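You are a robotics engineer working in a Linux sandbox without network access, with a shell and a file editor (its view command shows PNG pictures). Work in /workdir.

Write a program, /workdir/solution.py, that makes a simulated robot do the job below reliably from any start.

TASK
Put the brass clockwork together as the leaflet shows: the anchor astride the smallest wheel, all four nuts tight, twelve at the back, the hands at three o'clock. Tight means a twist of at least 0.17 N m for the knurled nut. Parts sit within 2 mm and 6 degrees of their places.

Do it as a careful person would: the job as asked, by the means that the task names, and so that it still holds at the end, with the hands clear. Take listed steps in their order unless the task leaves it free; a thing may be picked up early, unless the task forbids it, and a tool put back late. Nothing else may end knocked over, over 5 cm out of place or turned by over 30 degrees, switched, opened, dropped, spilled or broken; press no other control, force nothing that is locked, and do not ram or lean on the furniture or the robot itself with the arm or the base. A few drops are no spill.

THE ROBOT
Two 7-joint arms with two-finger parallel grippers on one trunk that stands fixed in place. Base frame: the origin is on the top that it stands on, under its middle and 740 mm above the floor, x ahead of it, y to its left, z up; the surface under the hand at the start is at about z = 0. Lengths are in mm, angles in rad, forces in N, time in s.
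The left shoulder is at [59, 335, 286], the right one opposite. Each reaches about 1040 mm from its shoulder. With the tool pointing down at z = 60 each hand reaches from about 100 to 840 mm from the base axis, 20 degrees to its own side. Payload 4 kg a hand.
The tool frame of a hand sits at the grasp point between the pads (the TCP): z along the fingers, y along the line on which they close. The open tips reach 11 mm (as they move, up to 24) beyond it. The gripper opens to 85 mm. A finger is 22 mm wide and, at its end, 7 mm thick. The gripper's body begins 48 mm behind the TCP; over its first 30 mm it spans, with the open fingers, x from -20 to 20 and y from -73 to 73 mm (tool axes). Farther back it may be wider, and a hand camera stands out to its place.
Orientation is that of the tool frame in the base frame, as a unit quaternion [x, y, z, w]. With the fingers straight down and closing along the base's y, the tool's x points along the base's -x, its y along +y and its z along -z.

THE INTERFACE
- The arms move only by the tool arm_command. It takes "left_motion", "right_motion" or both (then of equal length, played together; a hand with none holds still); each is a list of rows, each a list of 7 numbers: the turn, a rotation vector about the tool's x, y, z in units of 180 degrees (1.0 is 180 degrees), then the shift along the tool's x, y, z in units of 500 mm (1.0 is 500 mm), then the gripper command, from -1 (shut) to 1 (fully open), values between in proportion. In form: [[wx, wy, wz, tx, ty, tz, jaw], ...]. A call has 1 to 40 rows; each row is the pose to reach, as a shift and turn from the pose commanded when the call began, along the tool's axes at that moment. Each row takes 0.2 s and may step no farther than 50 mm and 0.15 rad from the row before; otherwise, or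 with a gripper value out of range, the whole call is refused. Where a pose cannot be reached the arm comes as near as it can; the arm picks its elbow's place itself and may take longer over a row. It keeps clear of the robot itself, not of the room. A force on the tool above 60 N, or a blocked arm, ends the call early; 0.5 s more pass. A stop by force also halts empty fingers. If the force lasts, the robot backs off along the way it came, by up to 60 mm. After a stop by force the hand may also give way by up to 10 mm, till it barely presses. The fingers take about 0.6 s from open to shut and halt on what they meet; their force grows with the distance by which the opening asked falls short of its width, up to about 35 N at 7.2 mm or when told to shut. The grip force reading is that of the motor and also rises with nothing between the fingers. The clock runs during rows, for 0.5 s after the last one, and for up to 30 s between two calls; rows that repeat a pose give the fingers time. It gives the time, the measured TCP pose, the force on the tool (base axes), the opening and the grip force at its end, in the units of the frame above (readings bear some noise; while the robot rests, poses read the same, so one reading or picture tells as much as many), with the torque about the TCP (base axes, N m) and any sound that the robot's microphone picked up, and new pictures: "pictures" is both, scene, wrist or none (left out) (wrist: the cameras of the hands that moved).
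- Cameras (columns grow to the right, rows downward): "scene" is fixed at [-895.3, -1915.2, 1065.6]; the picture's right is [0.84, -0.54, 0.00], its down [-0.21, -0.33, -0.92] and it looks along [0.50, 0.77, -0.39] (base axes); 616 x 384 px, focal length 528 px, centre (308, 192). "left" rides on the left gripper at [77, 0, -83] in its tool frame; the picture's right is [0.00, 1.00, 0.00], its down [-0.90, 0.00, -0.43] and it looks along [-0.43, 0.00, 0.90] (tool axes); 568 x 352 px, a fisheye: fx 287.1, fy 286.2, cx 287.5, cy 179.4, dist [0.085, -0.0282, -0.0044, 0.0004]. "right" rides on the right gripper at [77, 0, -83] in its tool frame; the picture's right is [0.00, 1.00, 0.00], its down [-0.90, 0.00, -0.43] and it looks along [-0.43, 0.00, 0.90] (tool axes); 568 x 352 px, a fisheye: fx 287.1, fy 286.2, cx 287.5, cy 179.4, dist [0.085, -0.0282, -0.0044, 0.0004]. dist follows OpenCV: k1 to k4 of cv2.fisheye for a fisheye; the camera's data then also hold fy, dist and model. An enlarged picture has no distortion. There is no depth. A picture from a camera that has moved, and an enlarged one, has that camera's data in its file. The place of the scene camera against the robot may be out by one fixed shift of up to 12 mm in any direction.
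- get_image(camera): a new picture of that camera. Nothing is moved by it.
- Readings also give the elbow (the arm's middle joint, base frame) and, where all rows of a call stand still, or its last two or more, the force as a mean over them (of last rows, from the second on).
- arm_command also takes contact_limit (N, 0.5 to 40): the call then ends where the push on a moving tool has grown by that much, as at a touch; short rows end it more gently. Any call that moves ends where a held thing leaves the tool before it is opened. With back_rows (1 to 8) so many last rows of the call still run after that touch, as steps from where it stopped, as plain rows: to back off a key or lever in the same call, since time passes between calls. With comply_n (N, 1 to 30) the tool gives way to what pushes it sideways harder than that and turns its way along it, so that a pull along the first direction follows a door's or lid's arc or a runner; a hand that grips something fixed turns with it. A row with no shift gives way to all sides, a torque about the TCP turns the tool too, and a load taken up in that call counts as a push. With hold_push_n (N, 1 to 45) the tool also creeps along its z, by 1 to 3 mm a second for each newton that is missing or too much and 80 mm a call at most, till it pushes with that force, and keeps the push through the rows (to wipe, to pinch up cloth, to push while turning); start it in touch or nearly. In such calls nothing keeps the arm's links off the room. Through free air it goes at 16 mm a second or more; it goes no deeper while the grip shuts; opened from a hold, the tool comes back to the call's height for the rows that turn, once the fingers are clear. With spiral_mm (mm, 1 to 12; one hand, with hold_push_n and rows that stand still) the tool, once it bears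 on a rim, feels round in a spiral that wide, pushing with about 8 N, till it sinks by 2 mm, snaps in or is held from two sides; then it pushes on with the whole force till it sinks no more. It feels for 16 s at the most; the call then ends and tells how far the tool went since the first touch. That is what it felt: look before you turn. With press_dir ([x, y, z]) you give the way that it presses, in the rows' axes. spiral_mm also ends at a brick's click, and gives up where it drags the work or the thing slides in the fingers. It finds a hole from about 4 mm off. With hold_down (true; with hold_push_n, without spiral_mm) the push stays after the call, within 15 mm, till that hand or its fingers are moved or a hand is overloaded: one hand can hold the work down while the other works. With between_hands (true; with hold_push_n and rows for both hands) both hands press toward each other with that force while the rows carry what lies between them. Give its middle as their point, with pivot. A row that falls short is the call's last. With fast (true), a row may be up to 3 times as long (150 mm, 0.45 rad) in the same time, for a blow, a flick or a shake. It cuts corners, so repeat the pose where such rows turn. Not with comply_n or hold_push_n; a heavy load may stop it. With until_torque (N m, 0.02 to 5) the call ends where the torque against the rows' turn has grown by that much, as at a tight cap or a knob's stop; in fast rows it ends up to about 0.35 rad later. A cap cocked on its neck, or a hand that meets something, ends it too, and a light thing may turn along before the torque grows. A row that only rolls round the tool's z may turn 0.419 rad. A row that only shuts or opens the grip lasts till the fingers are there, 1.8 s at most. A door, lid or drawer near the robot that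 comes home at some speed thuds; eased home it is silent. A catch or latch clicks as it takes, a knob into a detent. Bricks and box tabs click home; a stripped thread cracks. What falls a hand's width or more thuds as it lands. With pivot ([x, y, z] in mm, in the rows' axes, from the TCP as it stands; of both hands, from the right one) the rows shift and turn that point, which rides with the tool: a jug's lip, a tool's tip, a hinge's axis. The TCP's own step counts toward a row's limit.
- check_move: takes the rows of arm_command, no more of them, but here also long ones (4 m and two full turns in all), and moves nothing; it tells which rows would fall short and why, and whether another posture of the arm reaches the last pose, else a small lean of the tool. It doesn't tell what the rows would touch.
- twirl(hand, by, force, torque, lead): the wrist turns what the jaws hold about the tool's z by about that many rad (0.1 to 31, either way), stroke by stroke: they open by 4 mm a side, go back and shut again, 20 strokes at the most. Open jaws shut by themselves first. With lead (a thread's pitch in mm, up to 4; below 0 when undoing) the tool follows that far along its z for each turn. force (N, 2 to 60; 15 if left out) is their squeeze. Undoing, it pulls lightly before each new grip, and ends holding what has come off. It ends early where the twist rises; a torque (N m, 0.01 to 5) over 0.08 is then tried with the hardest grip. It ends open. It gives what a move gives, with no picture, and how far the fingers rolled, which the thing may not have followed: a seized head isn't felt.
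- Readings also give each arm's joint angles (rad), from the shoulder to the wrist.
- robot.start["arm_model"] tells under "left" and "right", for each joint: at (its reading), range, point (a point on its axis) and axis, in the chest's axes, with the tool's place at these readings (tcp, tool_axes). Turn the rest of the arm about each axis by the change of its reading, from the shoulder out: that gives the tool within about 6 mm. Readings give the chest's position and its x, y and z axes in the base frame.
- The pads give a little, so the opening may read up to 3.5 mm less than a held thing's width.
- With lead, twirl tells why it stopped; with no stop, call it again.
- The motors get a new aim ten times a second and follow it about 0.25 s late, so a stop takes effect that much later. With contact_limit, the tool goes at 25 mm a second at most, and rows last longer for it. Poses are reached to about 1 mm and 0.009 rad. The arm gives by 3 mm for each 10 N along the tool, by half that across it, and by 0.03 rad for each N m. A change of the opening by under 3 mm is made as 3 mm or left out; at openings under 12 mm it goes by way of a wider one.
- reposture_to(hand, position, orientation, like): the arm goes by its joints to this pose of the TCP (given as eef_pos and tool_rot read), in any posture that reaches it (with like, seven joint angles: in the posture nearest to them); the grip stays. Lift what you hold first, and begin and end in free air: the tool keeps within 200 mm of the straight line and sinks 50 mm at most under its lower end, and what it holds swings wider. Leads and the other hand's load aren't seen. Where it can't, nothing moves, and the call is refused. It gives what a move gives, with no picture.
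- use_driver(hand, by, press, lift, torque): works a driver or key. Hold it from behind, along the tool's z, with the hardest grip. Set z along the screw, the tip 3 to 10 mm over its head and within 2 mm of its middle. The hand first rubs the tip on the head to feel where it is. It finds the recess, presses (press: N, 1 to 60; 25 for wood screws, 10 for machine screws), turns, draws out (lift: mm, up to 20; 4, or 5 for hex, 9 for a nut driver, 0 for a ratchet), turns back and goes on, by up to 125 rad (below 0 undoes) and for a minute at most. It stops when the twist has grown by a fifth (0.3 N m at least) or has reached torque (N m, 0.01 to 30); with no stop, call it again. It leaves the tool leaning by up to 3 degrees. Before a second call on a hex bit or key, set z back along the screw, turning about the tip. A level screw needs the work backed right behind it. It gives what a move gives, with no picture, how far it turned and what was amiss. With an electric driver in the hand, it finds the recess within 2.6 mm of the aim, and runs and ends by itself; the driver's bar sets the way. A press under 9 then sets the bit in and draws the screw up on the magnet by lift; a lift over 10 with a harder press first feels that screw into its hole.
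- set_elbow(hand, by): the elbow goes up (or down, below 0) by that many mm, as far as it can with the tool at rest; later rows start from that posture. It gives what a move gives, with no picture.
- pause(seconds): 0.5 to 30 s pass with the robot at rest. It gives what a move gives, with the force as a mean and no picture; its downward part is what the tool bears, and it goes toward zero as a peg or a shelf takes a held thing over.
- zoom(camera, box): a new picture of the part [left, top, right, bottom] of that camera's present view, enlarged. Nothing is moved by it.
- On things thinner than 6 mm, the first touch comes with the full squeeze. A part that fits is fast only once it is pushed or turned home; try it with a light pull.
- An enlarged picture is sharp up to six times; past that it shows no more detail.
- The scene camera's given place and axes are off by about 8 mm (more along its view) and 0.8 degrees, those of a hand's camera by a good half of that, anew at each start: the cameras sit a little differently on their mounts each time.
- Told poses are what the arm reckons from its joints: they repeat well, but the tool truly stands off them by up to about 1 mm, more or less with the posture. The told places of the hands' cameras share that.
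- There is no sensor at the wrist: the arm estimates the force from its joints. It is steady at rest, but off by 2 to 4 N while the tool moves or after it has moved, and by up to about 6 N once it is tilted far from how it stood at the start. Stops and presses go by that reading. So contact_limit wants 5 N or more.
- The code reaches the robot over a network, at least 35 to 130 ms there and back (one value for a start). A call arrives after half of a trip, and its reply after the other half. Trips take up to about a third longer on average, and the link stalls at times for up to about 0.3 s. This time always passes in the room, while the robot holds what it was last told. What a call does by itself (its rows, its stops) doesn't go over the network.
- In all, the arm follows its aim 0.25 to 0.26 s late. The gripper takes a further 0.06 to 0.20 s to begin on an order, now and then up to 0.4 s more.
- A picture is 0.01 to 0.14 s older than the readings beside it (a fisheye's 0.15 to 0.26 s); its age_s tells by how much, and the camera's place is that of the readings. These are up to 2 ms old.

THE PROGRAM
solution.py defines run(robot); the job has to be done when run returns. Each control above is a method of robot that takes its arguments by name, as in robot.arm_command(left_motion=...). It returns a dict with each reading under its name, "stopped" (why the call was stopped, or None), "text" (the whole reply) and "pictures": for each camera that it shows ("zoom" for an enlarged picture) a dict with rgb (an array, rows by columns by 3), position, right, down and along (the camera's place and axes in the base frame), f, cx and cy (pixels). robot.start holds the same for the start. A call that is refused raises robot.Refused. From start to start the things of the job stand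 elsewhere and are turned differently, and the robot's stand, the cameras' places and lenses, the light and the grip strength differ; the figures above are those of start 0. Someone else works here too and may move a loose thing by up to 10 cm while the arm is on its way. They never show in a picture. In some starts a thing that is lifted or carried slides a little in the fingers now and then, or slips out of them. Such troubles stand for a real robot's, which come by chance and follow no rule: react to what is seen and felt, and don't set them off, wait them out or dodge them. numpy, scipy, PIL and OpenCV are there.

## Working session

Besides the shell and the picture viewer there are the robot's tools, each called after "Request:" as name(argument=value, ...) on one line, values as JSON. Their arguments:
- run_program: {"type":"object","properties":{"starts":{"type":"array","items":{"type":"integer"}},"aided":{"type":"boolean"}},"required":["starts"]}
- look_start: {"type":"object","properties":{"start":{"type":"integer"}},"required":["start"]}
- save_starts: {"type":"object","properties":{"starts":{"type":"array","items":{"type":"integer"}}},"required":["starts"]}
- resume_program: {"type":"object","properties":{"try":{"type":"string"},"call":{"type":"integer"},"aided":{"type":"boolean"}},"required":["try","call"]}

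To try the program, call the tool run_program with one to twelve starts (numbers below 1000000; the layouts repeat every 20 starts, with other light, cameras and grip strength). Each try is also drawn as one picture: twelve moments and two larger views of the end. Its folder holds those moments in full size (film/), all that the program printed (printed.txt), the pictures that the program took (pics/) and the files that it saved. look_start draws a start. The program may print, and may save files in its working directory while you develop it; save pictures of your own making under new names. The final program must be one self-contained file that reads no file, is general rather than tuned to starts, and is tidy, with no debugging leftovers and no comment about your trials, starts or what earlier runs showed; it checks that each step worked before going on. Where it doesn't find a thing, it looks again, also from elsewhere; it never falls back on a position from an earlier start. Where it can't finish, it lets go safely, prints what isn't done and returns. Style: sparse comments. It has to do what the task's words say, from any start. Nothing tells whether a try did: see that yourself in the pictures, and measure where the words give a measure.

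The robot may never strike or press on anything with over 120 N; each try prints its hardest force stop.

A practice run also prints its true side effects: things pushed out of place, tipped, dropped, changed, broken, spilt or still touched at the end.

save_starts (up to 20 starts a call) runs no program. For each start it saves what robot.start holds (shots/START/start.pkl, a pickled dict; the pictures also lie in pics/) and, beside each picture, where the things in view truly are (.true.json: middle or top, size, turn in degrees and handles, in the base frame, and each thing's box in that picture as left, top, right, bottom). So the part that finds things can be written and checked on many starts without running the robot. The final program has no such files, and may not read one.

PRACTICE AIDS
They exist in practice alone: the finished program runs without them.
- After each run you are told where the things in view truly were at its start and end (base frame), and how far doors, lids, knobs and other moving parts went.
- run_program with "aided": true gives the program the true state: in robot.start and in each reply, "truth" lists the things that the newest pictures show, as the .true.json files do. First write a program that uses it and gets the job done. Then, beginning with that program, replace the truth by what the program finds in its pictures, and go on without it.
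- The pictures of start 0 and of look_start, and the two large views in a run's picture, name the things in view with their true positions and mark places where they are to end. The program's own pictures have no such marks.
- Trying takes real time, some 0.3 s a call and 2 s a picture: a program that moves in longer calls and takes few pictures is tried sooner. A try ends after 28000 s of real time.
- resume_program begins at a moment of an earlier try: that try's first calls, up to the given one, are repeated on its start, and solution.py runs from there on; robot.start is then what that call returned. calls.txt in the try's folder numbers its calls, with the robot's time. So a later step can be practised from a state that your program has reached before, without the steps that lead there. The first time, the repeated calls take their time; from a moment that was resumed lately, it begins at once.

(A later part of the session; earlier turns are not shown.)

```bash
cd /workdir; cat src/f_arm.py src/g_bench.py
```

```text
# ---------------------------------------------------------------- an arm and its camera

FLIP = np.diag([1.0, -1.0, -1.0])
JOINT_AXES = np.array([(0, 0, 1)] + [(0, 1, 0), (0, 0, -1)] * 3)
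GRAIN = np.array([1, 1, 1, 300, 300, 300])
TABLE_GREEN = np.array([100, 138, 110]) / 255


class Setback(Exception):
    """A step did not work; the job goes back to looking."""


class Refusal(Setback):
    """The robot would not take an order; nothing has moved."""


class Slip(Setback):
    """What was held has left the fingers."""


def pointing_down(yaw, lean=(0, 0, 0)):
    return pose(turn=lean)[:3, :3] @ yawed(yaw)[:3, :3] @ FLIP


def told_camera(picture):
    u, _, vt = np.linalg.svd(np.c_[picture['right'], picture['down'], picture['along']])
    return pose(picture['position'], u @ vt)


def straight(A, B, shift=40.0, turn=0.13):
    step = gap(A, B)
    count = int(max(1, np.ceil(norm(step[:3]) / shift), np.ceil(norm(step[3:]) / turn)))
    return [nudged(A, step * (k + 1) / count) for k in range(count)]


def paced(poses, shift=42.0, turn=0.135):
    """Rows along a line of poses that start and end slowly."""
    steps = [gap(A, B) for A, B in zip(poses, poses[1:])]
    marks = np.cumsum([0] + [max(norm(s[:3]) / shift, norm(s[3:]) / turn, 1e-6) for s in steps])
    speeds = [0.4, 0.4]
    while sum(speeds) < marks[-1]:
        speeds.insert(len(speeds) // 2, 0.75 if len(speeds) < 4 else 1.0)
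    rows = []
    for mark in np.cumsum(speeds) / sum(speeds) * marks[-1]:
        k = min(np.searchsorted(marks, mark), len(steps)) - 1
        rows.append(nudged(poses[k], steps[k] * (mark - marks[k]) / (marks[k + 1] - marks[k])))
    return rows


class Arm:
    def __init__(self, robot, readings, side):
        self.robot, self.readings, self.side = robot, readings, side
        self.sign = 1 if side == 'left' else -1
        self.mirror = np.array([-self.sign, 1] * 3 + [-self.sign])
        self.base = np.r_[robot.start['arm_model'][side]['point'][0][:2], 0]
        self.shoulder = self.base + SHOULDER_HEIGHT * UP
        self.lens = robot.start['pictures'][side]
        self.camera_in_tool = inv(self.tool) @ told_camera(self.lens)
        self.mount, self.gains, self.calibrated = np.eye(4), np.ones(3), False
        self.width, self.load, self.load_in_tool, self.load_width = 85.0, None, None, 0.0

    def reading(self, name):
        return self.readings[f'{self.side}_{name}']

    @property
    def tool(self):
        return pose(self.reading('eef_pos'), Rotation.from_quat(self.reading('tool_rot')).as_matrix())

    @property
    def opening(self):
        return self.reading('grip_width')

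    @property
    def empty(self):
        return self.opening < 0.4 * self.load_width

    # Shape and reach

    def joints(self, T):
        """Elbow and wrist for tool poses, with the elbow up."""
        wrist = T[..., :3, 3] - HAND * T[..., :3, 2]
        span, line = norm(wrist - self.shoulder, axis=-1, keepdims=True), unit(wrist - self.shoulder)
        along = np.clip((span ** 2 + UPPER_ARM ** 2 - FOREARM ** 2) / (2 * span), 0, UPPER_ARM)
        return self.shoulder + along * line + np.sqrt(UPPER_ARM ** 2 - along ** 2) * unit(UP - line[..., 2:] * line), wrist

    def posture(self, T):
        """The joint angles for tool poses, with the elbow up."""
        elbow, wrist = self.joints(T)
        azimuth, forearm = heading(wrist - self.shoulder), unit(wrist - elbow)
        upper, fore = (np.arctan2(dot(v, flat(azimuth)), v[..., 2]) for v in (elbow - self.shoulder, forearm))
        side = flat(azimuth + PI / 2)
        R = np.stack([np.cross(side, forearm), side, forearm], -2) @ (T @ yawed(PI))[..., :3, :3]
        twist, roll = heading(R[..., 2]), heading(R[..., 2, :] * (-1, 1, 0))
        return self.mirror * np.stack([azimuth, upper, 0 * roll, wrap(fore - upper), -twist, tilt_of(R), -roll], -1)

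    def tool_at(self, angles):
        T = pose(self.shoulder)
        for angle, axis, length in zip(angles * self.mirror, JOINT_AXES, (0, UPPER_ARM, 0, FOREARM, 0, HAND, 0)):
            T = T @ pose(turn=angle * axis) @ pose(length * UP)
        return T @ yawed(PI)

    def strain(self, T):
        """How awkward tool poses are; infinite where the arm cannot take them."""
        T = np.asarray(T)
        angles = np.moveaxis(self.posture(T), -1, 0)
        inward, (twist, hinge, roll) = angles[0], np.abs(angles[4:])
        out = self.joints(T)[1] - self.shoulder
        span = norm(out, axis=-1)
        within = ((252 < span) & (span < 722) & (norm(out[..., :2], axis=-1) > 140) & (-2.9 < inward) & (inward < 1.6)
                  & (twist < 2.2) & (0.08 < hinge) & (hinge < 1.95) & (roll < 2.6))
        cost = ((roll / 2) ** 4 + 0.2 * roll + (twist / 1.7) ** 4 + ramp(span, 660, 722) + ramp(hinge, 0.3, 0.05)
                + ramp(-self.sign * T[..., 1, 3], 0, 330))
        return np.where(within, cost, np.inf)

    def reaches(self, T):
        return np.isfinite(self.strain(T)).all()

    def hand(self, T=None):
        T = self.tool if T is None else T
        bodies = [(gripper(self.opening), T)]
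        return bodies + [(self.load.kind.shape, T @ self.load_in_tool)] if self.load else bodies

    def limbs(self, T=None):
        elbow, wrist = self.joints(self.tool if T is None else T)
        if T is None:
            elbow = np.array(self.reading('elbow'), float)
        return [link(self.shoulder, elbow), link(elbow, wrist)]

    @property
    def column(self):
        return link(self.base, self.shoulder)

    def polar(self, T):
        """Azimuth, radius, height, roll and lean of a tool pose about this arm's base."""
        out = T[:3, 3] - self.base
        azimuth, lean = heading(out), swing(-UP, T[:3, 2])
        roll = wrap(heading(pose(turn=-lean)[:3, :3] @ T[:3, 0]) - azimuth)
        return np.r_[azimuth, norm(out[:2]), out[2], roll, carry(yawed(-azimuth), lean)[:2]]

    def from_polar(self, c):
        return yawed(c[0], self.base) @ pose((c[1], 0, c[2]), pointing_down(c[3], (c[4], c[5], 0)))

    def legs(self, stops):
        """Lines of poses through the stops, each with whether the joints sweep it or the tool goes straight."""
        drift = self.reading('joint angles') - self.posture(self.tool)
        for A, B in zip([self.tool, *stops], stops):
            a, b = self.posture(A) + drift, self.posture(B)
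            plain = np.abs(b - self.posture(A))[::2].max() < 0.05 or np.abs(b - a)[::2].max() < 0.45
            if plain and (self.reaches(straight(A, B, 25)) or not self.reaches(A)):
                yield False, straight(A, B, 25)
                continue
            drift, off = 0, gap(self.tool_at(a), A)
            pieces = int(abs(b[0] - a[0]) / 1.2) + 1
            count = int(np.abs((b - a) * (24, 24, 8, 16, 8, 12, 6)).max() / pieces) + 1
            for shares in np.linspace(0, 1, pieces * count + 1)[1:].reshape(pieces, count):
                yield True, [nudged(self.tool_at(a + (b - a) * s), off * (1 - s)) for s in shares]

    def detours(self, goal, random):
        """Stops on the way to the goal, the low and direct ways first."""
        yield []
        for rise in (0, 35, 75, 130, 200, 280):
            level = max(self.tool[2, 3], goal[2, 3]) + rise
            up, over = (shifted(T, (level - T[2, 3]) * UP) for T in (self.tool, goal))
            a, b = self.polar(up), self.polar(over)
            drawn_in = ([np.r_[c[0], radius, c[2:]] for c in (a, b)] for radius in (280, 180))
            for bends in ([], [np.r_[b[0], a[1:]]], [np.r_[a[0], b[1:]]], *drawn_in):
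                yield [up, *map(self.from_polar, bends), over]
        for _ in range(60):
            up, over = (T @ pose((0, 0, -random.choice((0, 40, 90)))) for T in (self.tool, goal))
            a, b = self.polar(up), self.polar(over)
            via = a + (b - a) * random.random(6)
            via[1:3], via[4:] = random.uniform((250, 170), (560, 450)), 0
            yield [up, self.from_polar(via), over]

    def routes(self, goal, random):
        for stops in self.detours(goal, random):
            stops = [B for A, B in zip([self.tool, *stops], stops) if norm(gap(A, B) * GRAIN) > 2]
            stops = [T for T in stops if norm(gap(T, goal) * GRAIN) > 2] + [goal]
            if self.reaches(stops):
                yield list(self.legs(stops))

    # Moving

    def call(self, name, **arguments):
        try:
            reply = getattr(self.robot, name)(**arguments)
        except self.robot.Refused as refusal:
            raise Refusal(f'{name} was refused: {refusal}')
        self.readings.update(reply)
        if self.load:
            self.load.T = self.tool @ self.load_in_tool
            if self.empty:
                raise Slip(f'the {self.load.kind.name} left the fingers')
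        return reply

    def rows(self, poses):
        back, jaw = inv(self.tool), float(np.clip(self.width / 42.5 - 1, -1, 1))
        return [[*map(float, np.r_[rotvec(back @ T) / PI, (back @ T)[:3, 3] / 500]), jaw] for T in poses]

    def send(self, poses, **options):
        """Runs through the poses; gives the reason if something stopped the arm."""
        while poses:
            count = 40 if options else 20
            batch, poses = poses[:count], poses[count:]
            reply = self.call('arm_command', **{self.side + '_motion': self.rows(batch)}, pictures='none', **options)
            if reply['stopped']:
                return reply['stopped']
            miss = gap(self.tool, batch[-1])
            if 'hold_push_n' not in options and (norm(miss[:3]) > 14 or norm(miss[3:]) > 0.06):
                return 'the arm fell short'
        return None

    def follow(self, line):
        rows = paced(line)
        stop = self.send(rows + [rows[-1]] * 2)
        if stop:
            raise Setback(stop)

    def sweep(self, line):
        """Goes by the joints to the line's end, which also keeps the elbow up."""
        T = line[-1]
        try:
            stop = self.call('reposture_to', hand=self.side, position=T[:3, 3].tolist(), like=self.posture(T).tolist(),
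                             orientation=Rotation.from_matrix(T[:3, :3]).as_quat().tolist())['stopped']
        except Refusal:
            return self.follow([self.tool, *line])
        if stop:
            raise Setback(stop)

    def move(self, goal):
        self.follow([self.tool, goal])

    def settle(self, goal, within):
        """Takes out what is left between the measured pose and the goal."""
        for _ in range(3):
            miss = gap(self.tool, goal)
            if norm(miss[:3]) < within and norm(miss[3:]) < 0.012:
                break
            self.move(goal)

    def set_fingers(self, width):
        if width == self.width and abs(width - self.opening) < 3:
            return
        self.width = width
        self.call('arm_command', **{self.side + '_motion': self.rows([self.tool] * 4)}, pictures='none')

    # Looking

    def zoom(self, box):
        picture = self.robot.zoom(camera=self.side, box=[float(x) for x in box])['pictures']['zoom']
        return View(picture, told_camera(picture) @ self.mount, self.gains, self.hand()[:1])

    def look(self, point, radius):
        """An enlarged view of what lies within the radius of a point."""
        p = carry(inv(self.tool @ self.camera_in_tool @ self.mount), point)
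        lens, size = self.lens, np.array(self.lens['rgb'].shape[1::-1])
        uv = cv2.fisheye.distortPoints((p[:2] / p[2]).reshape(1, 1, 2), np.diag([lens['f'], lens['fy'], 1.0]),
                                       np.array(lens['dist'], float)).ravel() + (lens['cx'], lens['cy'])
        uv = np.clip(uv, 12, size - 12)
        half = np.minimum(max(47, lens['f'] * np.arctan(radius / norm(p))), np.minimum(uv, size - uv))
        return self.zoom([*(uv - half), *(uv + half)])

    def look_wide(self):
        return self.zoom([0, 0, *self.lens['rgb'].shape[1::-1]])

    def balance_colours(self, view):
        green = view.paints[..., TABLE] > 0.9
        self.gains = self.gains * TABLE_GREEN / np.median(view.rgb[green & view.downward], axis=0)

    def gaze(self, point, R, distance, slant=0.2, aside=0.0):
        """The tool pose from which the camera sees a point at this distance, slant rad off the tool's axis."""
        sight = unit(np.array([-np.tan(slant), np.tan(aside), 1]))
        return pose(point - R @ (CAMERA_AT + distance * sight), R)


# ---------------------------------------------------------------- knowing the bench and getting about on it

class Bench:
    """Both arms and what they have seen so far."""

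    def __init__(self, robot):
        self.readings = dict(robot.start)
        self.arms = [Arm(robot, self.readings, side) for side in ('left', 'right')]
        self.things, self.outline, self.wall = [], None, []
        self.random, self.shake = np.random.default_rng(0), 0.0

    def other(self, arm):
        return self.arms[arm is self.arms[0]]

    def all_of(self, kind):
        return [thing for thing in self.things if thing.kind is kind]

    def one(self, kind):
        return next(iter(self.all_of(kind)), None)

    def wanted(self, kinds):
        """The kinds, once for each thing that has not been made out for sure."""
        return [kind for kind in kinds for _ in range(kind.count - sum(t.score >= SURE for t in self.all_of(kind)))]

    def bodies(self, *without):
        return [thing.body for thing in self.things if thing not in without]

    def fixed(self, without=None):
        return [(POLE, np.eye(4))] + [arm.column for arm in self.arms if arm is not without] + self.wall

    def backdrop(self, arm, *without):
        """All that may show in this arm's pictures."""
        other = self.other(arm)
        return self.bodies(*without) + self.fixed() + other.limbs() + other.hand()[:1] + arm.limbs()

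    def on_table(self, point):
        """Distance from the table's edge, below zero beyond it."""
        return cv2.pointPolygonTest(self.outline, (float(point[0]), float(point[1])), True)

    def ground(self, point):
        """Height of what a thing lying here would rest on."""
        plate = self.one(PLATE)
        supports = [(plate, TOP)] if plate and plate.seated else []
        supports += [(self.one(TRAY), 8), (self.one(BLOCK), DECK)]
        supports += [(self.one(REST), 6)] if self.wanted([PLATE]) else []
        for thing, level in supports:
            if thing and (np.abs(carry(inv(thing.T), point)[:2]) < thing.kind.shape.high[:2]).all():
                return level
        return 0

    # Moving

    def room(self, arm, T):
        """Clearance of the arm at a pose, less a reserve towards the tall things."""
        hand = arm.hand(T)
        return min(clearance(hand, self.bodies(arm.load)), clearance(hand, self.fixed(), 40) - 10,
                   clearance(arm.limbs(T), self.fixed(arm)))

    def elbow_room(self, arm, line, T=None):
        """Clearance of an arm along a line of poses from the other one, as it stands or at T."""
        other = self.other(arm)
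        rival = other.limbs(T) + other.hand(T)
        return min(clearance(arm.hand(P) + arm.limbs(P), rival, 120) for P in line[::-2])

    def passable(self, arm, line):
        floor = min(70, lowest(arm.hand(line[0])), lowest(arm.hand(line[-1]))) - 3
        needed = min(10, self.room(arm, line[0]) - 1, self.room(arm, line[-1]) - 1)
        return (all(lowest(arm.hand(T)) > floor for T in line[1:])
                and all(self.room(arm, T) > needed for T in line[1:]))

    def travel(self, arm, goal, yielding=True):
        """Takes the hand to a pose through free air; the other arm makes way if it has to."""
        for legs in arm.routes(goal, self.random) if self.room(arm, goal) > 0 else ():
            line = [arm.tool] + [T for _, leg in legs for T in leg]
            if not self.passable(arm, line):
                continue
            if yielding and self.make_way(arm, line):
                yielding = False
            if self.elbow_room(arm, line) > min(12, self.elbow_room(arm, line[:1]) - 1):
                for by_joints, leg in legs:
                    arm.sweep(leg) if by_joints else arm.move(leg[-1])
                return
        raise Setback(f'no free way for the {arm.side} arm')

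    def make_way(self, arm, line):
        return self.elbow_room(arm, line) < 60 and self.park(self.other(arm), [arm.tool, *line])

    def perches(self, arm):
        """Free poses high up round the arm's base, the handiest first."""
        spots = sorted(itertools.product(np.arange(-0.6, 2.6, 0.15), (190, 310, 480)),
                       key=lambda spot: abs(spot[0] - 0.6) + abs(spot[1] - 310) / 150)
        poses = (arm.from_polar([arm.sign * azimuth, radius, 320, 0, 0, 0]) for azimuth, radius in spots)
        return (T for T in poses if self.room(arm, T) > 12)

    def park(self, arm, line):
        """Lifts the arm away, clear of a line of the other hand's poses; tells whether it moved."""
        other, offers = self.other(arm), []
        for T in self.perches(arm):
            offers.append((self.elbow_room(other, line, T) + self.room(arm, T) - 30, T))
            if offers[-1][0] > 85:
                break
        for room, T in sorted(offers, key=lambda offer: -offer[0])[:4]:
            if room > self.elbow_room(other, line):
                with contextlib.suppress(Setback):
                    self.travel(arm, T, False)
                    return True
        return False

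    def withdraw(self, arm, least=0):
        """Lifts the hand straight up until it is clear of everything."""
        T = arm.tool
        for rise in range(0, 160, 8):
            above = shifted(arm.tool, rise * UP)
            if rise > 64 and not arm.reaches(above):
                break
            T = above
            if rise >= least and lowest(arm.hand(T)) > 60 and clearance(arm.hand(T), self.bodies(arm.load)) > 10:
                break
        if T[2, 3] > arm.tool[2, 3] + 1:
            arm.move(T)

    def viewpoints(self, arm, point, distance):
        """Free poses from which the camera sees a point, the handiest first."""
        azimuth, now = heading(point - arm.base), arm.polar(arm.tool)
        ways = np.array(list(itertools.product(np.arange(-2.4, 2.5, 0.4), (0, -0.25, 0.25), (0, -0.25, 0.25, -0.5, -0.75))))
        poses = [arm.gaze(point, pointing_down(azimuth + roll, carry(yawed(azimuth), (side, out, 0))), distance)
                 for roll, side, out in ways]
        costs = arm.strain(poses) + 3 * norm(ways[:, 1:], axis=1) + 0.2 * np.abs(ways[:, 0] - now[3])
        costs += self.shake * self.random.random(len(costs))
        return (poses[k] for k in np.argsort(costs) if np.isfinite(costs[k]) and self.room(arm, poses[k]) > 15)

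    def visit(self, point, distance):
        """Brings the camera of a free hand over the point and gives its arm."""
        for arm in sorted(self.arms, key=lambda arm: (arm.load is not None, abs(norm((point - arm.base)[:2]) - 420))):
            for T in itertools.islice(self.viewpoints(arm, point, distance), 3):
                try:
                    self.travel(arm, T)
                    return arm
                except Slip:
                    raise
                except Setback as setback:
                    print(f'Viewpoint given up: {setback}')
        raise Setback('no viewpoint is free')

    # Looking

    def discover(self, arm, view, kinds=KINDS):
        """Brings the loose things up to date with a view and adds the missing ones that it shows."""
        for thing in self.things:
            if thing.kind is BLOCK or thing.seated or any(thing is arm.load for arm in self.arms):
                continue
            others = self.backdrop(arm, thing)
            presence = view.presence(*thing.body, others)
            if presence is None or unit(view.eye - thing.middle)[2] < 0.55:
                continue
            found = fit([view], *thing.body, (2, 2, 0.1, 1e-3, 1e-3, 0.03 if thing.kind.period else 1e-3), others, (5, 3, 2))
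            if presence < 0.2:
                thing.score = 0
            elif found.share > 0.5 and thing.score >= SURE:
                thing.T = found.T
            elif thing.kind in PARTS:
                thing.score = max(0.4, 0.8 * min(thing.score, SURE))
        if self.wanted(kinds):
            doubtful = [thing for thing in self.things if thing.score < SURE]
            search = Search(view, self.backdrop(arm, *doubtful), self.ground, self.on_table)
            for group in ((BLOCK,), (TRAY, PLATE, DIAL), (REST,), PARTS):
                for thing in search.find(self.wanted([kind for kind in group if kind in kinds])):
                    self.admit(thing)
        self.things = [thing for thing in self.things if thing.score]

    def admit(self, new):
        """Takes in a find unless better ones leave no room for it."""
        if new.kind not in PARTS:
            new.score = 1.0
        rivals = [old for old in self.things if old.score < SURE and norm(old.middle - new.middle) < 20]
        if any(old.score > new.score for old in rivals):
            return
        for old in rivals:
            self.things.remove(old)
            if old.kind is new.kind:
                old.T, old.score, old.oriented = new.T, new.score, new.oriented
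                new = old
        self.things.append(new)
        if len(self.all_of(new.kind)) > new.kind.count:
            self.things.remove(min(self.all_of(new.kind), key=lambda thing: thing.score))

    def widen_outline(self, view):
        """Grows the table's outline by the large green patches of a view."""
        green = ((view.paints[..., TABLE] > 0.8) & view.downward).astype(np.uint8)
        green = cv2.morphologyEx(cv2.morphologyEx(green, cv2.MORPH_OPEN, np.ones((3, 3))), cv2.MORPH_CLOSE, np.ones((5, 5)))
        patches = cv2.findContours(green, cv2.RETR_EXTERNAL, cv2.CHAIN_APPROX_NONE)[0]
        points = [view.onto(patch[:, 0].astype(float), 0)[:, :2] for patch in patches if cv2.contourArea(patch) > 2500]
        if self.outline is not None:
            points.append(self.outline[:, 0])
        if points:
            self.outline = cv2.convexHull(np.vstack(points).astype(np.float32))

    def get_bearings(self):
        """Finds the table, the leaflet and the block from high up."""
        for arm in self.arms:
            arm.balance_colours(arm.look_wide())
        for step in range(8):
            views = [(arm, arm.look_wide()) for arm in self.arms]
            for arm, view in views:
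                self.widen_outline(view)
            foot = None if self.wall else find_leaflet([view for _, view in views], self.on_table)
            if foot is not None:
                self.wall = [(LEAFLET, foot @ LEAFLET_LEAN), (WALL, foot)]
            for arm, view in views:
                self.discover(arm, view, [BLOCK])
            if self.wall and self.one(BLOCK):
                return
            for arm in self.arms:
                azimuth = arm.sign * (-0.35, -0.1)[step % 2]
                with contextlib.suppress(Setback):
                    self.travel(arm, arm.from_polar([azimuth, 300 + 40 * step, 380, arm.sign * (step % 4 - 1.5), 0, 0]))
        if not self.one(BLOCK):
            raise Setback('the block is nowhere in sight')

    def fit_block(self, arm, view):
        """Fits the bare block, also which way round it stands."""
        block = self.one(BLOCK)
        settings = (6, 6, 6, 0.02, 0.02, 0.03), self.backdrop(arm, block)
        found = fit_about(12, [view], *block.body, *settings, (20, 14, 8, 5, 3, 2, 2))
        pins = Shape(sum(map(pin, PINS), []))
        turns = [found.T @ yawed(turn) for turn in SQUARE]
        shares = [fit([view], pins, T, (1, 1, 1, 1e-3, 1e-3, 1e-3), settings[1], (4, 2)).share for T in turns]
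        return fit([view], BLOCK.shape, turns[np.argmax(shares)], *settings, (5, 3, 2, 2))

    def calibrate(self, arm):
        """Finds how the camera sits on the hand from views of the block on several sides."""
        block = self.one(BLOCK)
        offers, taken, sightings = list(itertools.islice(self.viewpoints(arm, block.middle, 290), 90)), [], []
        for _ in range(6 if offers else 0):
            taken.append(max(offers, key=lambda T: min((norm(gap(T, P)[3:] * (2, 2, 1)) for P in taken), default=0)))
        taken.sort(key=lambda T: -arm.polar(T)[3] * arm.polar(arm.tool)[3])
        for T, distance in zip(taken, itertools.cycle((310, 215))):
            nearer = arm.gaze(block.middle, T[:3, :3], distance)
            try:
                self.travel(arm, nearer if arm.reaches(nearer) and self.room(arm, nearer) > 15 else T)
            except Setback:
                continue
            view = arm.look(block.middle, 135)
            found = self.fit_block(arm, view)
            print(f'calibrate {arm.side} share {found.share:.2f}', gap(block.T, found.T) * (1, 1, 1, 1e3, 1e3, 1e3))  # dev
            if found.share > 0.55:
                sightings.append((view.camera @ inv(arm.mount), inv(view.camera) @ found.T, found.info))
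                arm.mount, block.T, miss = solve_mount(sightings)
        if len(sightings) < 4 or miss > 10:
            raise Setback(f'the {arm.side} camera did not see the block well enough')
        arm.calibrated = True
        print(arm.side, gap(np.eye(4), arm.mount) * [1, 1, 1, 1e3, 1e3, 1e3], miss)  # dev

    def survey(self, kinds, scale=1.0):
        """Looks over the table patch by patch until all things of these kinds are made out."""
        spots = [np.array([x, y, 0]) for x in np.arange(130, 900, 315 * scale) for y in np.arange(-560, 620, 350 * scale)]
        spots = [spot for spot in spots if self.on_table(spot) > -60]
        spots.sort(key=lambda spot: (norm(spot - self.one(BLOCK).middle) > 420, spot[1] < 0, spot[0]))
        for spot in spots:
            if not self.wanted(kinds):
                return
            with contextlib.suppress(Setback):
                arm = self.visit(spot + self.random.normal(0, 20 * self.shake, 3) * (1, 1, 0), 430 * scale)
                view = arm.look(spot, 265 * scale)
                self.widen_outline(view)
                self.discover(arm, view)

    def search_near(self, point, kinds):
        """Looks for wanted things round a point, from two sides if need be."""
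        for distance in (260, 340):
            if self.wanted(kinds):
                arm = self.visit(point + self.random.normal(0, 15, 3) * (1, 1, 0), distance)
                self.discover(arm, arm.look(point, 0.6 * distance))

    def shift_work(self, shift):
        """Notes that the block, with all that is seated on it, stands elsewhere than thought."""
        for thing in self.things:
            if thing.seated or thing.kind is BLOCK:
                thing.T = shift @ thing.T

    def track_block(self):
        """Finds the block anew after it has been moved."""
        block = self.one(BLOCK)
        work = [block] + [thing for thing in self.things if thing.seated]
        for distance in (380, 430, 330):
            spot = block.middle + self.random.normal(0, 20, 3) * (1, 1, 0)
            arm = self.visit(spot, distance)
            search = Search(arm.look(spot, 245), self.backdrop(arm, *work), lambda point: 0, self.on_table)
            for found in search.find([BLOCK]):
                return self.shift_work(squared(found.T, block.T) @ inv(block.T))
        raise Setback('the block is not in sight')
```

```bash
cd /workdir; cat src/h_plan.py
```

```text
# ---------------------------------------------------------------- choosing arms, grips and places

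class Step:
    """A part and its seat on its host.

    turns: the yaws at which it may sit.
    guide: what it slides onto; entry: how far above the seat the fit begins.
    """

    def __init__(self, kind, host, seat, turns, guide, entry):
        self.kind, self.host, self.seat, self.turns = kind, host, np.array(seat, float), turns
        self.guide, self.entry = Shape(guide), entry
        self.clear = self.guide.high[2] - seat[2]
        self.part, self.screwed, self.done = None, 0.0, False


def leaflet_steps():
    post = [prism for prism in PLATE.shape.prisms if prism[8] > 3]
    astride = heading(np.subtract(PINS[3], PINS[4]))
    return [*(Step(kind, BLOCK, (*at, DECK), ROUND, pin(at), PIN_TOP - DECK) for kind, at in zip(WHEELS, PINS)),
            Step(ANCHOR, BLOCK, (*PINS[4], DECK), [astride], pin(PINS[4]), PIN_TOP - DECK),
            *(Step(PILLAR, BLOCK, (*at, DECK), ROUND, stud(at), STUD_TOP - DECK) for at in STUDS),
            Step(PLATE, BLOCK, (0, 0, TOP - 2.5), SQUARE, sum(map(stud, STUDS), []), STUD_TOP - TOP + 2.5),
            *(Step(NUT, BLOCK, (*at, TOP), ROUND, stud(at), STUD_TOP - TOP) for at in STUDS),
            Step(DIAL, PLATE, (0, 0, 2.5), [0], post, 12.9),
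            Step(HOUR, PLATE, (0, 0, 15.4), [-PI / 2], post, 10.9),
            Step(MINUTE, PLATE, (0, 0, 26.3), [0], post, 10.4)]


# The tool's pose in the part's frame as the fingers close (at) and once the part has settled in them (held).
Grip = collections.namedtuple('Grip', 'at held width cost family')
SLACK = 12


def pad_pose(hold, lean, beyond, higher):
    """The tool leaning about its closing line, a pad's corner beyond the part's axis; and the length of contact."""
    width, low, high = hold
    R, side = pose(turn=(0, lean, 0))[:3, :3] @ FLIP, -1 if lean < 0 else 1
    corner = np.array([side * (22 * np.cos(lean) - beyond), 0, low + higher - min(1.2, 4 * abs(lean))])
    T = pose(corner - R @ (11 * side, 0, fingertip(width)), R)
    axis = carry(inv(T), np.outer(np.arange(low, high, 0.25), UP))
    return T, 0.25 * ((np.abs(axis[:, 0]) < 11) & (axis[:, 2] < fingertip(width))).sum()


def rests(kind, held, width):
    """Costs and poses, the best first, in which a held part can be put down; a tipped one falls onto its foot."""
    found = []
    for tilt in (0, 0.9, -0.9, 1.1, -1.1, 1.3, -1.3):
        T = pose(turn=tilt * held[:3, 1])
        T = shifted(T, -carry(T, kind.shape.middle) * (1, 1, 0) - lowest([(kind.shape, T)]) * UP)
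        drop = max(0, 1.2 - lowest([(gripper(width), T @ held)]))
        if drop < 3.5:
            found.append((5 * abs(tilt) + 1.5 * (1 + (T @ held)[2, 2]) + drop, shifted(T, drop * UP)))
    return sorted(found, key=lambda rest: rest[0])


@functools.lru_cache(None)
def grips(kind, last):
    """Ways to take a part; the last grip, which seats it, stands nearly upright on it."""
    sides = [(np.eye(4), kind.hold)] + ([(kind.flip, kind.under)] if kind.under and not last else [])
    ways = [(0, 11, 0)] + [(lean, 14, 0) for lean in (0.15, -0.15, 0.3, -0.3)]
    if not last:
        ways += itertools.product(np.outer(np.arange(0.45, 1.55, 0.15), (1, -1)).ravel(), (4.5, 7.5, 11, 15), (0, 7))
    skews = (0, 0.17, -0.17, 0.35, -0.35, 0.52) if kind.faces == 6 and not last else (0,)
    found = []
    for family, ((frame, hold), way) in enumerate(itertools.product(sides, ways)):
        T, contact = pad_pose(hold, *way)
        label = np.eye(4) if kind.reversible else frame
        onward = [(0, None)] if last else rests(kind, label @ T, hold[0])
        if contact < 5.5 or not onward:
            continue
        for roll in np.arange(kind.faces) * 2 * PI / kind.faces:
            if roll == 0 or kind.period > PI / 3:
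                opened, shut = (clearance([(gripper(hold[0] + more), frame @ yawed(roll) @ T)], [(kind.shape, np.eye(4))], 2)
                                for more in (SLACK, 1.4))
            if min(opened, shut) > 0.2:
                cost = (5 if last else 1) * abs(way[0]) + 1.5 * ramp(contact, 13, 5) + ramp(opened, 2, 0.2) + onward[0][0]
                found += [Grip(frame @ yawed(roll + skew) @ T, label @ yawed(roll) @ T, hold[0], cost + 2 * abs(skew), family)
                          for skew in skews]
    return found


class Planner(Bench):
    def seats(self, step):
        return self.one(step.host).T @ np.array([yawed(turn, step.seat) for turn in step.turns])

    def cheapest(self, offers, price, tries=1500):
        """The cheapest of (bound, ...) offers by a price that is never below the bound, and that price."""
        offers = [(offer[0], offer[0] + self.shake * self.random.random(), offer[1:])
                  for offer in offers if np.isfinite(offer[0])]
        best, choice = np.inf, None
        for bound, shaken, offer in sorted(offers, key=lambda offer: offer[1])[:tries]:
            if shaken >= 0.8 * best:
                break
            cost = price(*offer) + shaken - bound
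            if cost < best:
                best, choice = cost, offer
        return best, choice

    def effort(self, arm, T, width, without, floor=0.0):
        """How awkward it is to come to T with the fingers round this width, and to leave; infinite if it cannot be."""
        if lowest([(gripper(width), T)]) < floor + 0.8:
            return np.inf
        line = [T @ pose((0, 0, -back)) for back in (0, 18, 45)] + [shifted(T, 25 * UP), shifted(T, 65 * UP)]
        cost = arm.strain(line).max()
        if not np.isfinite(cost):
            return np.inf
        hands = [(gripper(width + SLACK), P) for P in line[:3 if T[2, 2] < -0.99 else 5]]
        near = clearance(hands, self.bodies(*without), 10)
        if near < 1.5:
            return np.inf
        tall = min(clearance(hands, self.fixed(), 35), clearance(arm.limbs(T), self.fixed(arm), 25) + 10)
        return np.inf if tall < 16 else cost + 2 * ramp(near, 10, 1.5) + 2 * ramp(tall, 35, 16)

    def taking(self, arm, thing, grip):
        without = [thing, self.one(REST)] if thing.kind is PLATE else [thing]
        return self.effort(arm, thing.T @ grip.at, grip.width, without, np.clip(lowest([thing.body]), -2, 3))

    def best_goal(self, arm, thing, held, width, goals, costs=0.0):
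        """The cost and the goal of the handiest way to put a held thing down; costs are those of the goals."""
        costs = costs + np.zeros(len(goals))
        bounds = costs + arm.strain(goals @ held)
        cost, choice = self.cheapest(((bounds[k], k) for k in np.argsort(bounds)[:60]),
                                     lambda k: costs[k] + self.effort(arm, goals[k] @ held, width, [thing]))
        return cost, None if choice is None else goals[choice[0]]

    def finishes(self, thing, step):
        """Each arm and grip that can seat the part, after the cost of doing so."""
        seats, costs, found = self.seats(step), {}, []
        for arm, (n, grip) in itertools.product(self.arms, enumerate(grips(step.kind, True))):
            key = arm, grip.family if len(seats) > 1 else n
            if key not in costs:
                costs[key] = self.best_goal(arm, thing, grip.held, grip.width, seats)[0]
            if np.isfinite(costs[key]):
                found.append((costs[key] + grip.cost, arm, grip))
        return sorted(found, key=lambda finish: finish[0])

    def free_places(self, thing, step):
        """Upright poses on bare places of the table, and what it costs to bring the part there and on to its seat."""
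        radius, seat = thing.kind.radius, self.seats(step)[0, :3, 3]
        spots = np.array([(x, y, 0.0) for x in range(100, 800, 35) for y in range(-700, 701, 35)
                          if self.on_table((x, y)) > radius + 60])
        room = np.min([shape.distance(carry(inv(T), spots + z * UP)) for z in (5, 35)
                       for shape, T in self.bodies(thing) + self.fixed()], axis=0) - radius
        spots, room = spots[room > 20], room[room > 20]
        costs = (norm(spots - thing.middle, axis=1) + 0.5 * norm(spots - seat, axis=1)) / 400 + 2 * ramp(room, 90, 20)
        places = np.array([yawed(turn, spot) for spot in spots for turn in ROUND]).reshape(-1, 4, 4)
        onward = np.full(len(places), 8.0)
        for cost, arm, grip in self.finishes(thing, step):
            if grip.family == 0 or len(step.turns) == 1:
                onward = np.minimum(onward, cost + arm.strain(places @ grip.at))
        return places, np.repeat(costs, len(ROUND)) + onward

    def best_rest(self, arm, thing, held, width, places, costs):
        """The cost and the goal of the handiest way to put a held part on one of the places."""
        for extra, rest in rests(thing.kind, held, width)[:3]:
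            if tilt_of(rest) < 0.1 or arm.load or tilt_of(thing.T) > 0.15:
                cost, goal = self.best_goal(arm, thing, held, width, places @ rest, costs + extra)
                if goal is not None:
                    return cost, goal
        return np.inf, None

    def plan_direct(self, thing, step):
        offers = [(cost + arm.strain(thing.T @ grip.at), arm, grip, cost) for cost, arm, grip in self.finishes(thing, step)]
        return self.cheapest(offers, lambda arm, grip, cost: cost + self.taking(arm, thing, grip))

    def plan_relay(self, thing, step):
        """An arm and a grip that put a part on a handier spot, and upright if that can be done in one go."""
        table, places, onward = grips(thing.kind, False), self.free_places(thing, step), {}
        least = places[1].min(initial=np.inf)

        def price(arm, grip):
            key = arm, grip.family
            cost = self.taking(arm, thing, grip) if np.isfinite(onward.get(key, 0)) else np.inf
            if np.isfinite(cost) and key not in onward:
                onward[key] = self.best_rest(arm, thing, grip.held, grip.width, *places)[0] - least
            return cost + grip.cost + onward.get(key, 0)

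        poses = thing.T @ np.array([grip.at for grip in table])
        offers = [(strain + grip.cost, arm, grip) for arm in self.arms for strain, grip, T in zip(arm.strain(poses), table, poses)
                  if np.isfinite(strain) and lowest([(gripper(grip.width), T)]) > -1]
        cost, choice = self.cheapest(offers, price)
        return cost + least, choice

    def plan(self, thing, step):
        """The arm, its grip, and whether that grip is the last."""
        cost, direct = self.plan_direct(thing, step)
        relay_cost, relay = self.plan_relay(thing, step) if cost > 6 else (np.inf, None)
        print(f'plan {thing.kind.name}: direct {cost:.1f} relay {relay_cost:.1f}')  # dev
        if not (direct or relay):
            raise Setback(f'no grip on the {thing.kind.name}')
        return (*direct[:2], True) if cost <= relay_cost else (*relay, False)

    def turning_ways(self, block, turn):
        """Costs, lifts and free ways for the block: out to where there is room, round, and back to near its place."""
        scene, shifts = self.bodies(block) + self.fixed(), [(0, 0), *itertools.product((15, 30, 50, 75, 105), ROUND[::2])]
        for lift, share, (out, angle) in itertools.product((8, 22, 66), (1, 0.5), shifts):
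            way = [nudged(block.T, np.r_[s * out * flat(angle), 0, 0, 0]) for s in (0, 0.3, 0.6)]
            way += [nudged(block.T, np.r_[out * flat(angle), 0, 0, s * share * turn]) for s in np.linspace(0, 1, 15)]
            room = clearance([(BLOCK.shape, shifted(T, (lift - 4) * UP)) for T in way[1:]], scene, 10)
            if room < 3 or self.on_table(way[-1][:3, 3]) < 110 or (lift > 8 and out > 75):
                continue
            for stay in {0, min(out, 40)}:
                back = [shifted(way[-1], s * (stay - out) * flat(angle)) for s in (0.3, 0.6, 1)]
                left = clearance([(BLOCK.shape, T) for T in back], scene)
                if left > 4:
                    cost = lift / 6 + out / 50 + 6 * (1 - share) + 2 * ramp(room, 10, 3) + 2 * ramp(left, 30, 4)
                    yield cost, lift, np.array(way + back)

    def plan_turn(self, block, turn):
        """An arm, its grip across two pins, the block's way round and its lift."""
        pairs, offers = [], []
        for k, roll in itertools.product((0, 2, 3, 4), (PI / 2, -PI / 2)):
            across = np.r_[PINS[k], 0]
            width = norm(across) + 5.2
            T = pose(across / 2 + (DECK + 9 + fingertip(width)) * UP, pointing_down(heading(across) + roll))
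            if clearance([(gripper(width + SLACK), T)], [(BLOCK.shape, np.eye(4))], 5) > 3:
                pairs.append(Grip(T, T, width, (62 - width) / 8, k))
        for cost, lift, way in self.turning_ways(block, turn):
            tops = carry(way[-1], [(*at, TOP) for at in STUDS + PINS])
            reach = np.min([arm.strain([pose(top, pointing_down(heading(top - arm.base))) for top in tops])
                            for arm in self.arms], axis=0)
            for arm, grip in itertools.product(self.arms, pairs):
                total = cost + 2 * min(reach.max(), 5) + grip.cost
                offers.append((total + arm.strain(way @ grip.at).max(), arm, grip, way, lift, total))
        choice = self.cheapest(offers, lambda arm, grip, way, lift, total: total + max(
            self.effort(arm, T @ grip.at, grip.width, [block]) for T in way[::4]))[1]
        if choice is None:
            raise Setback('there is no room to turn the block')
        return choice[:4]
```

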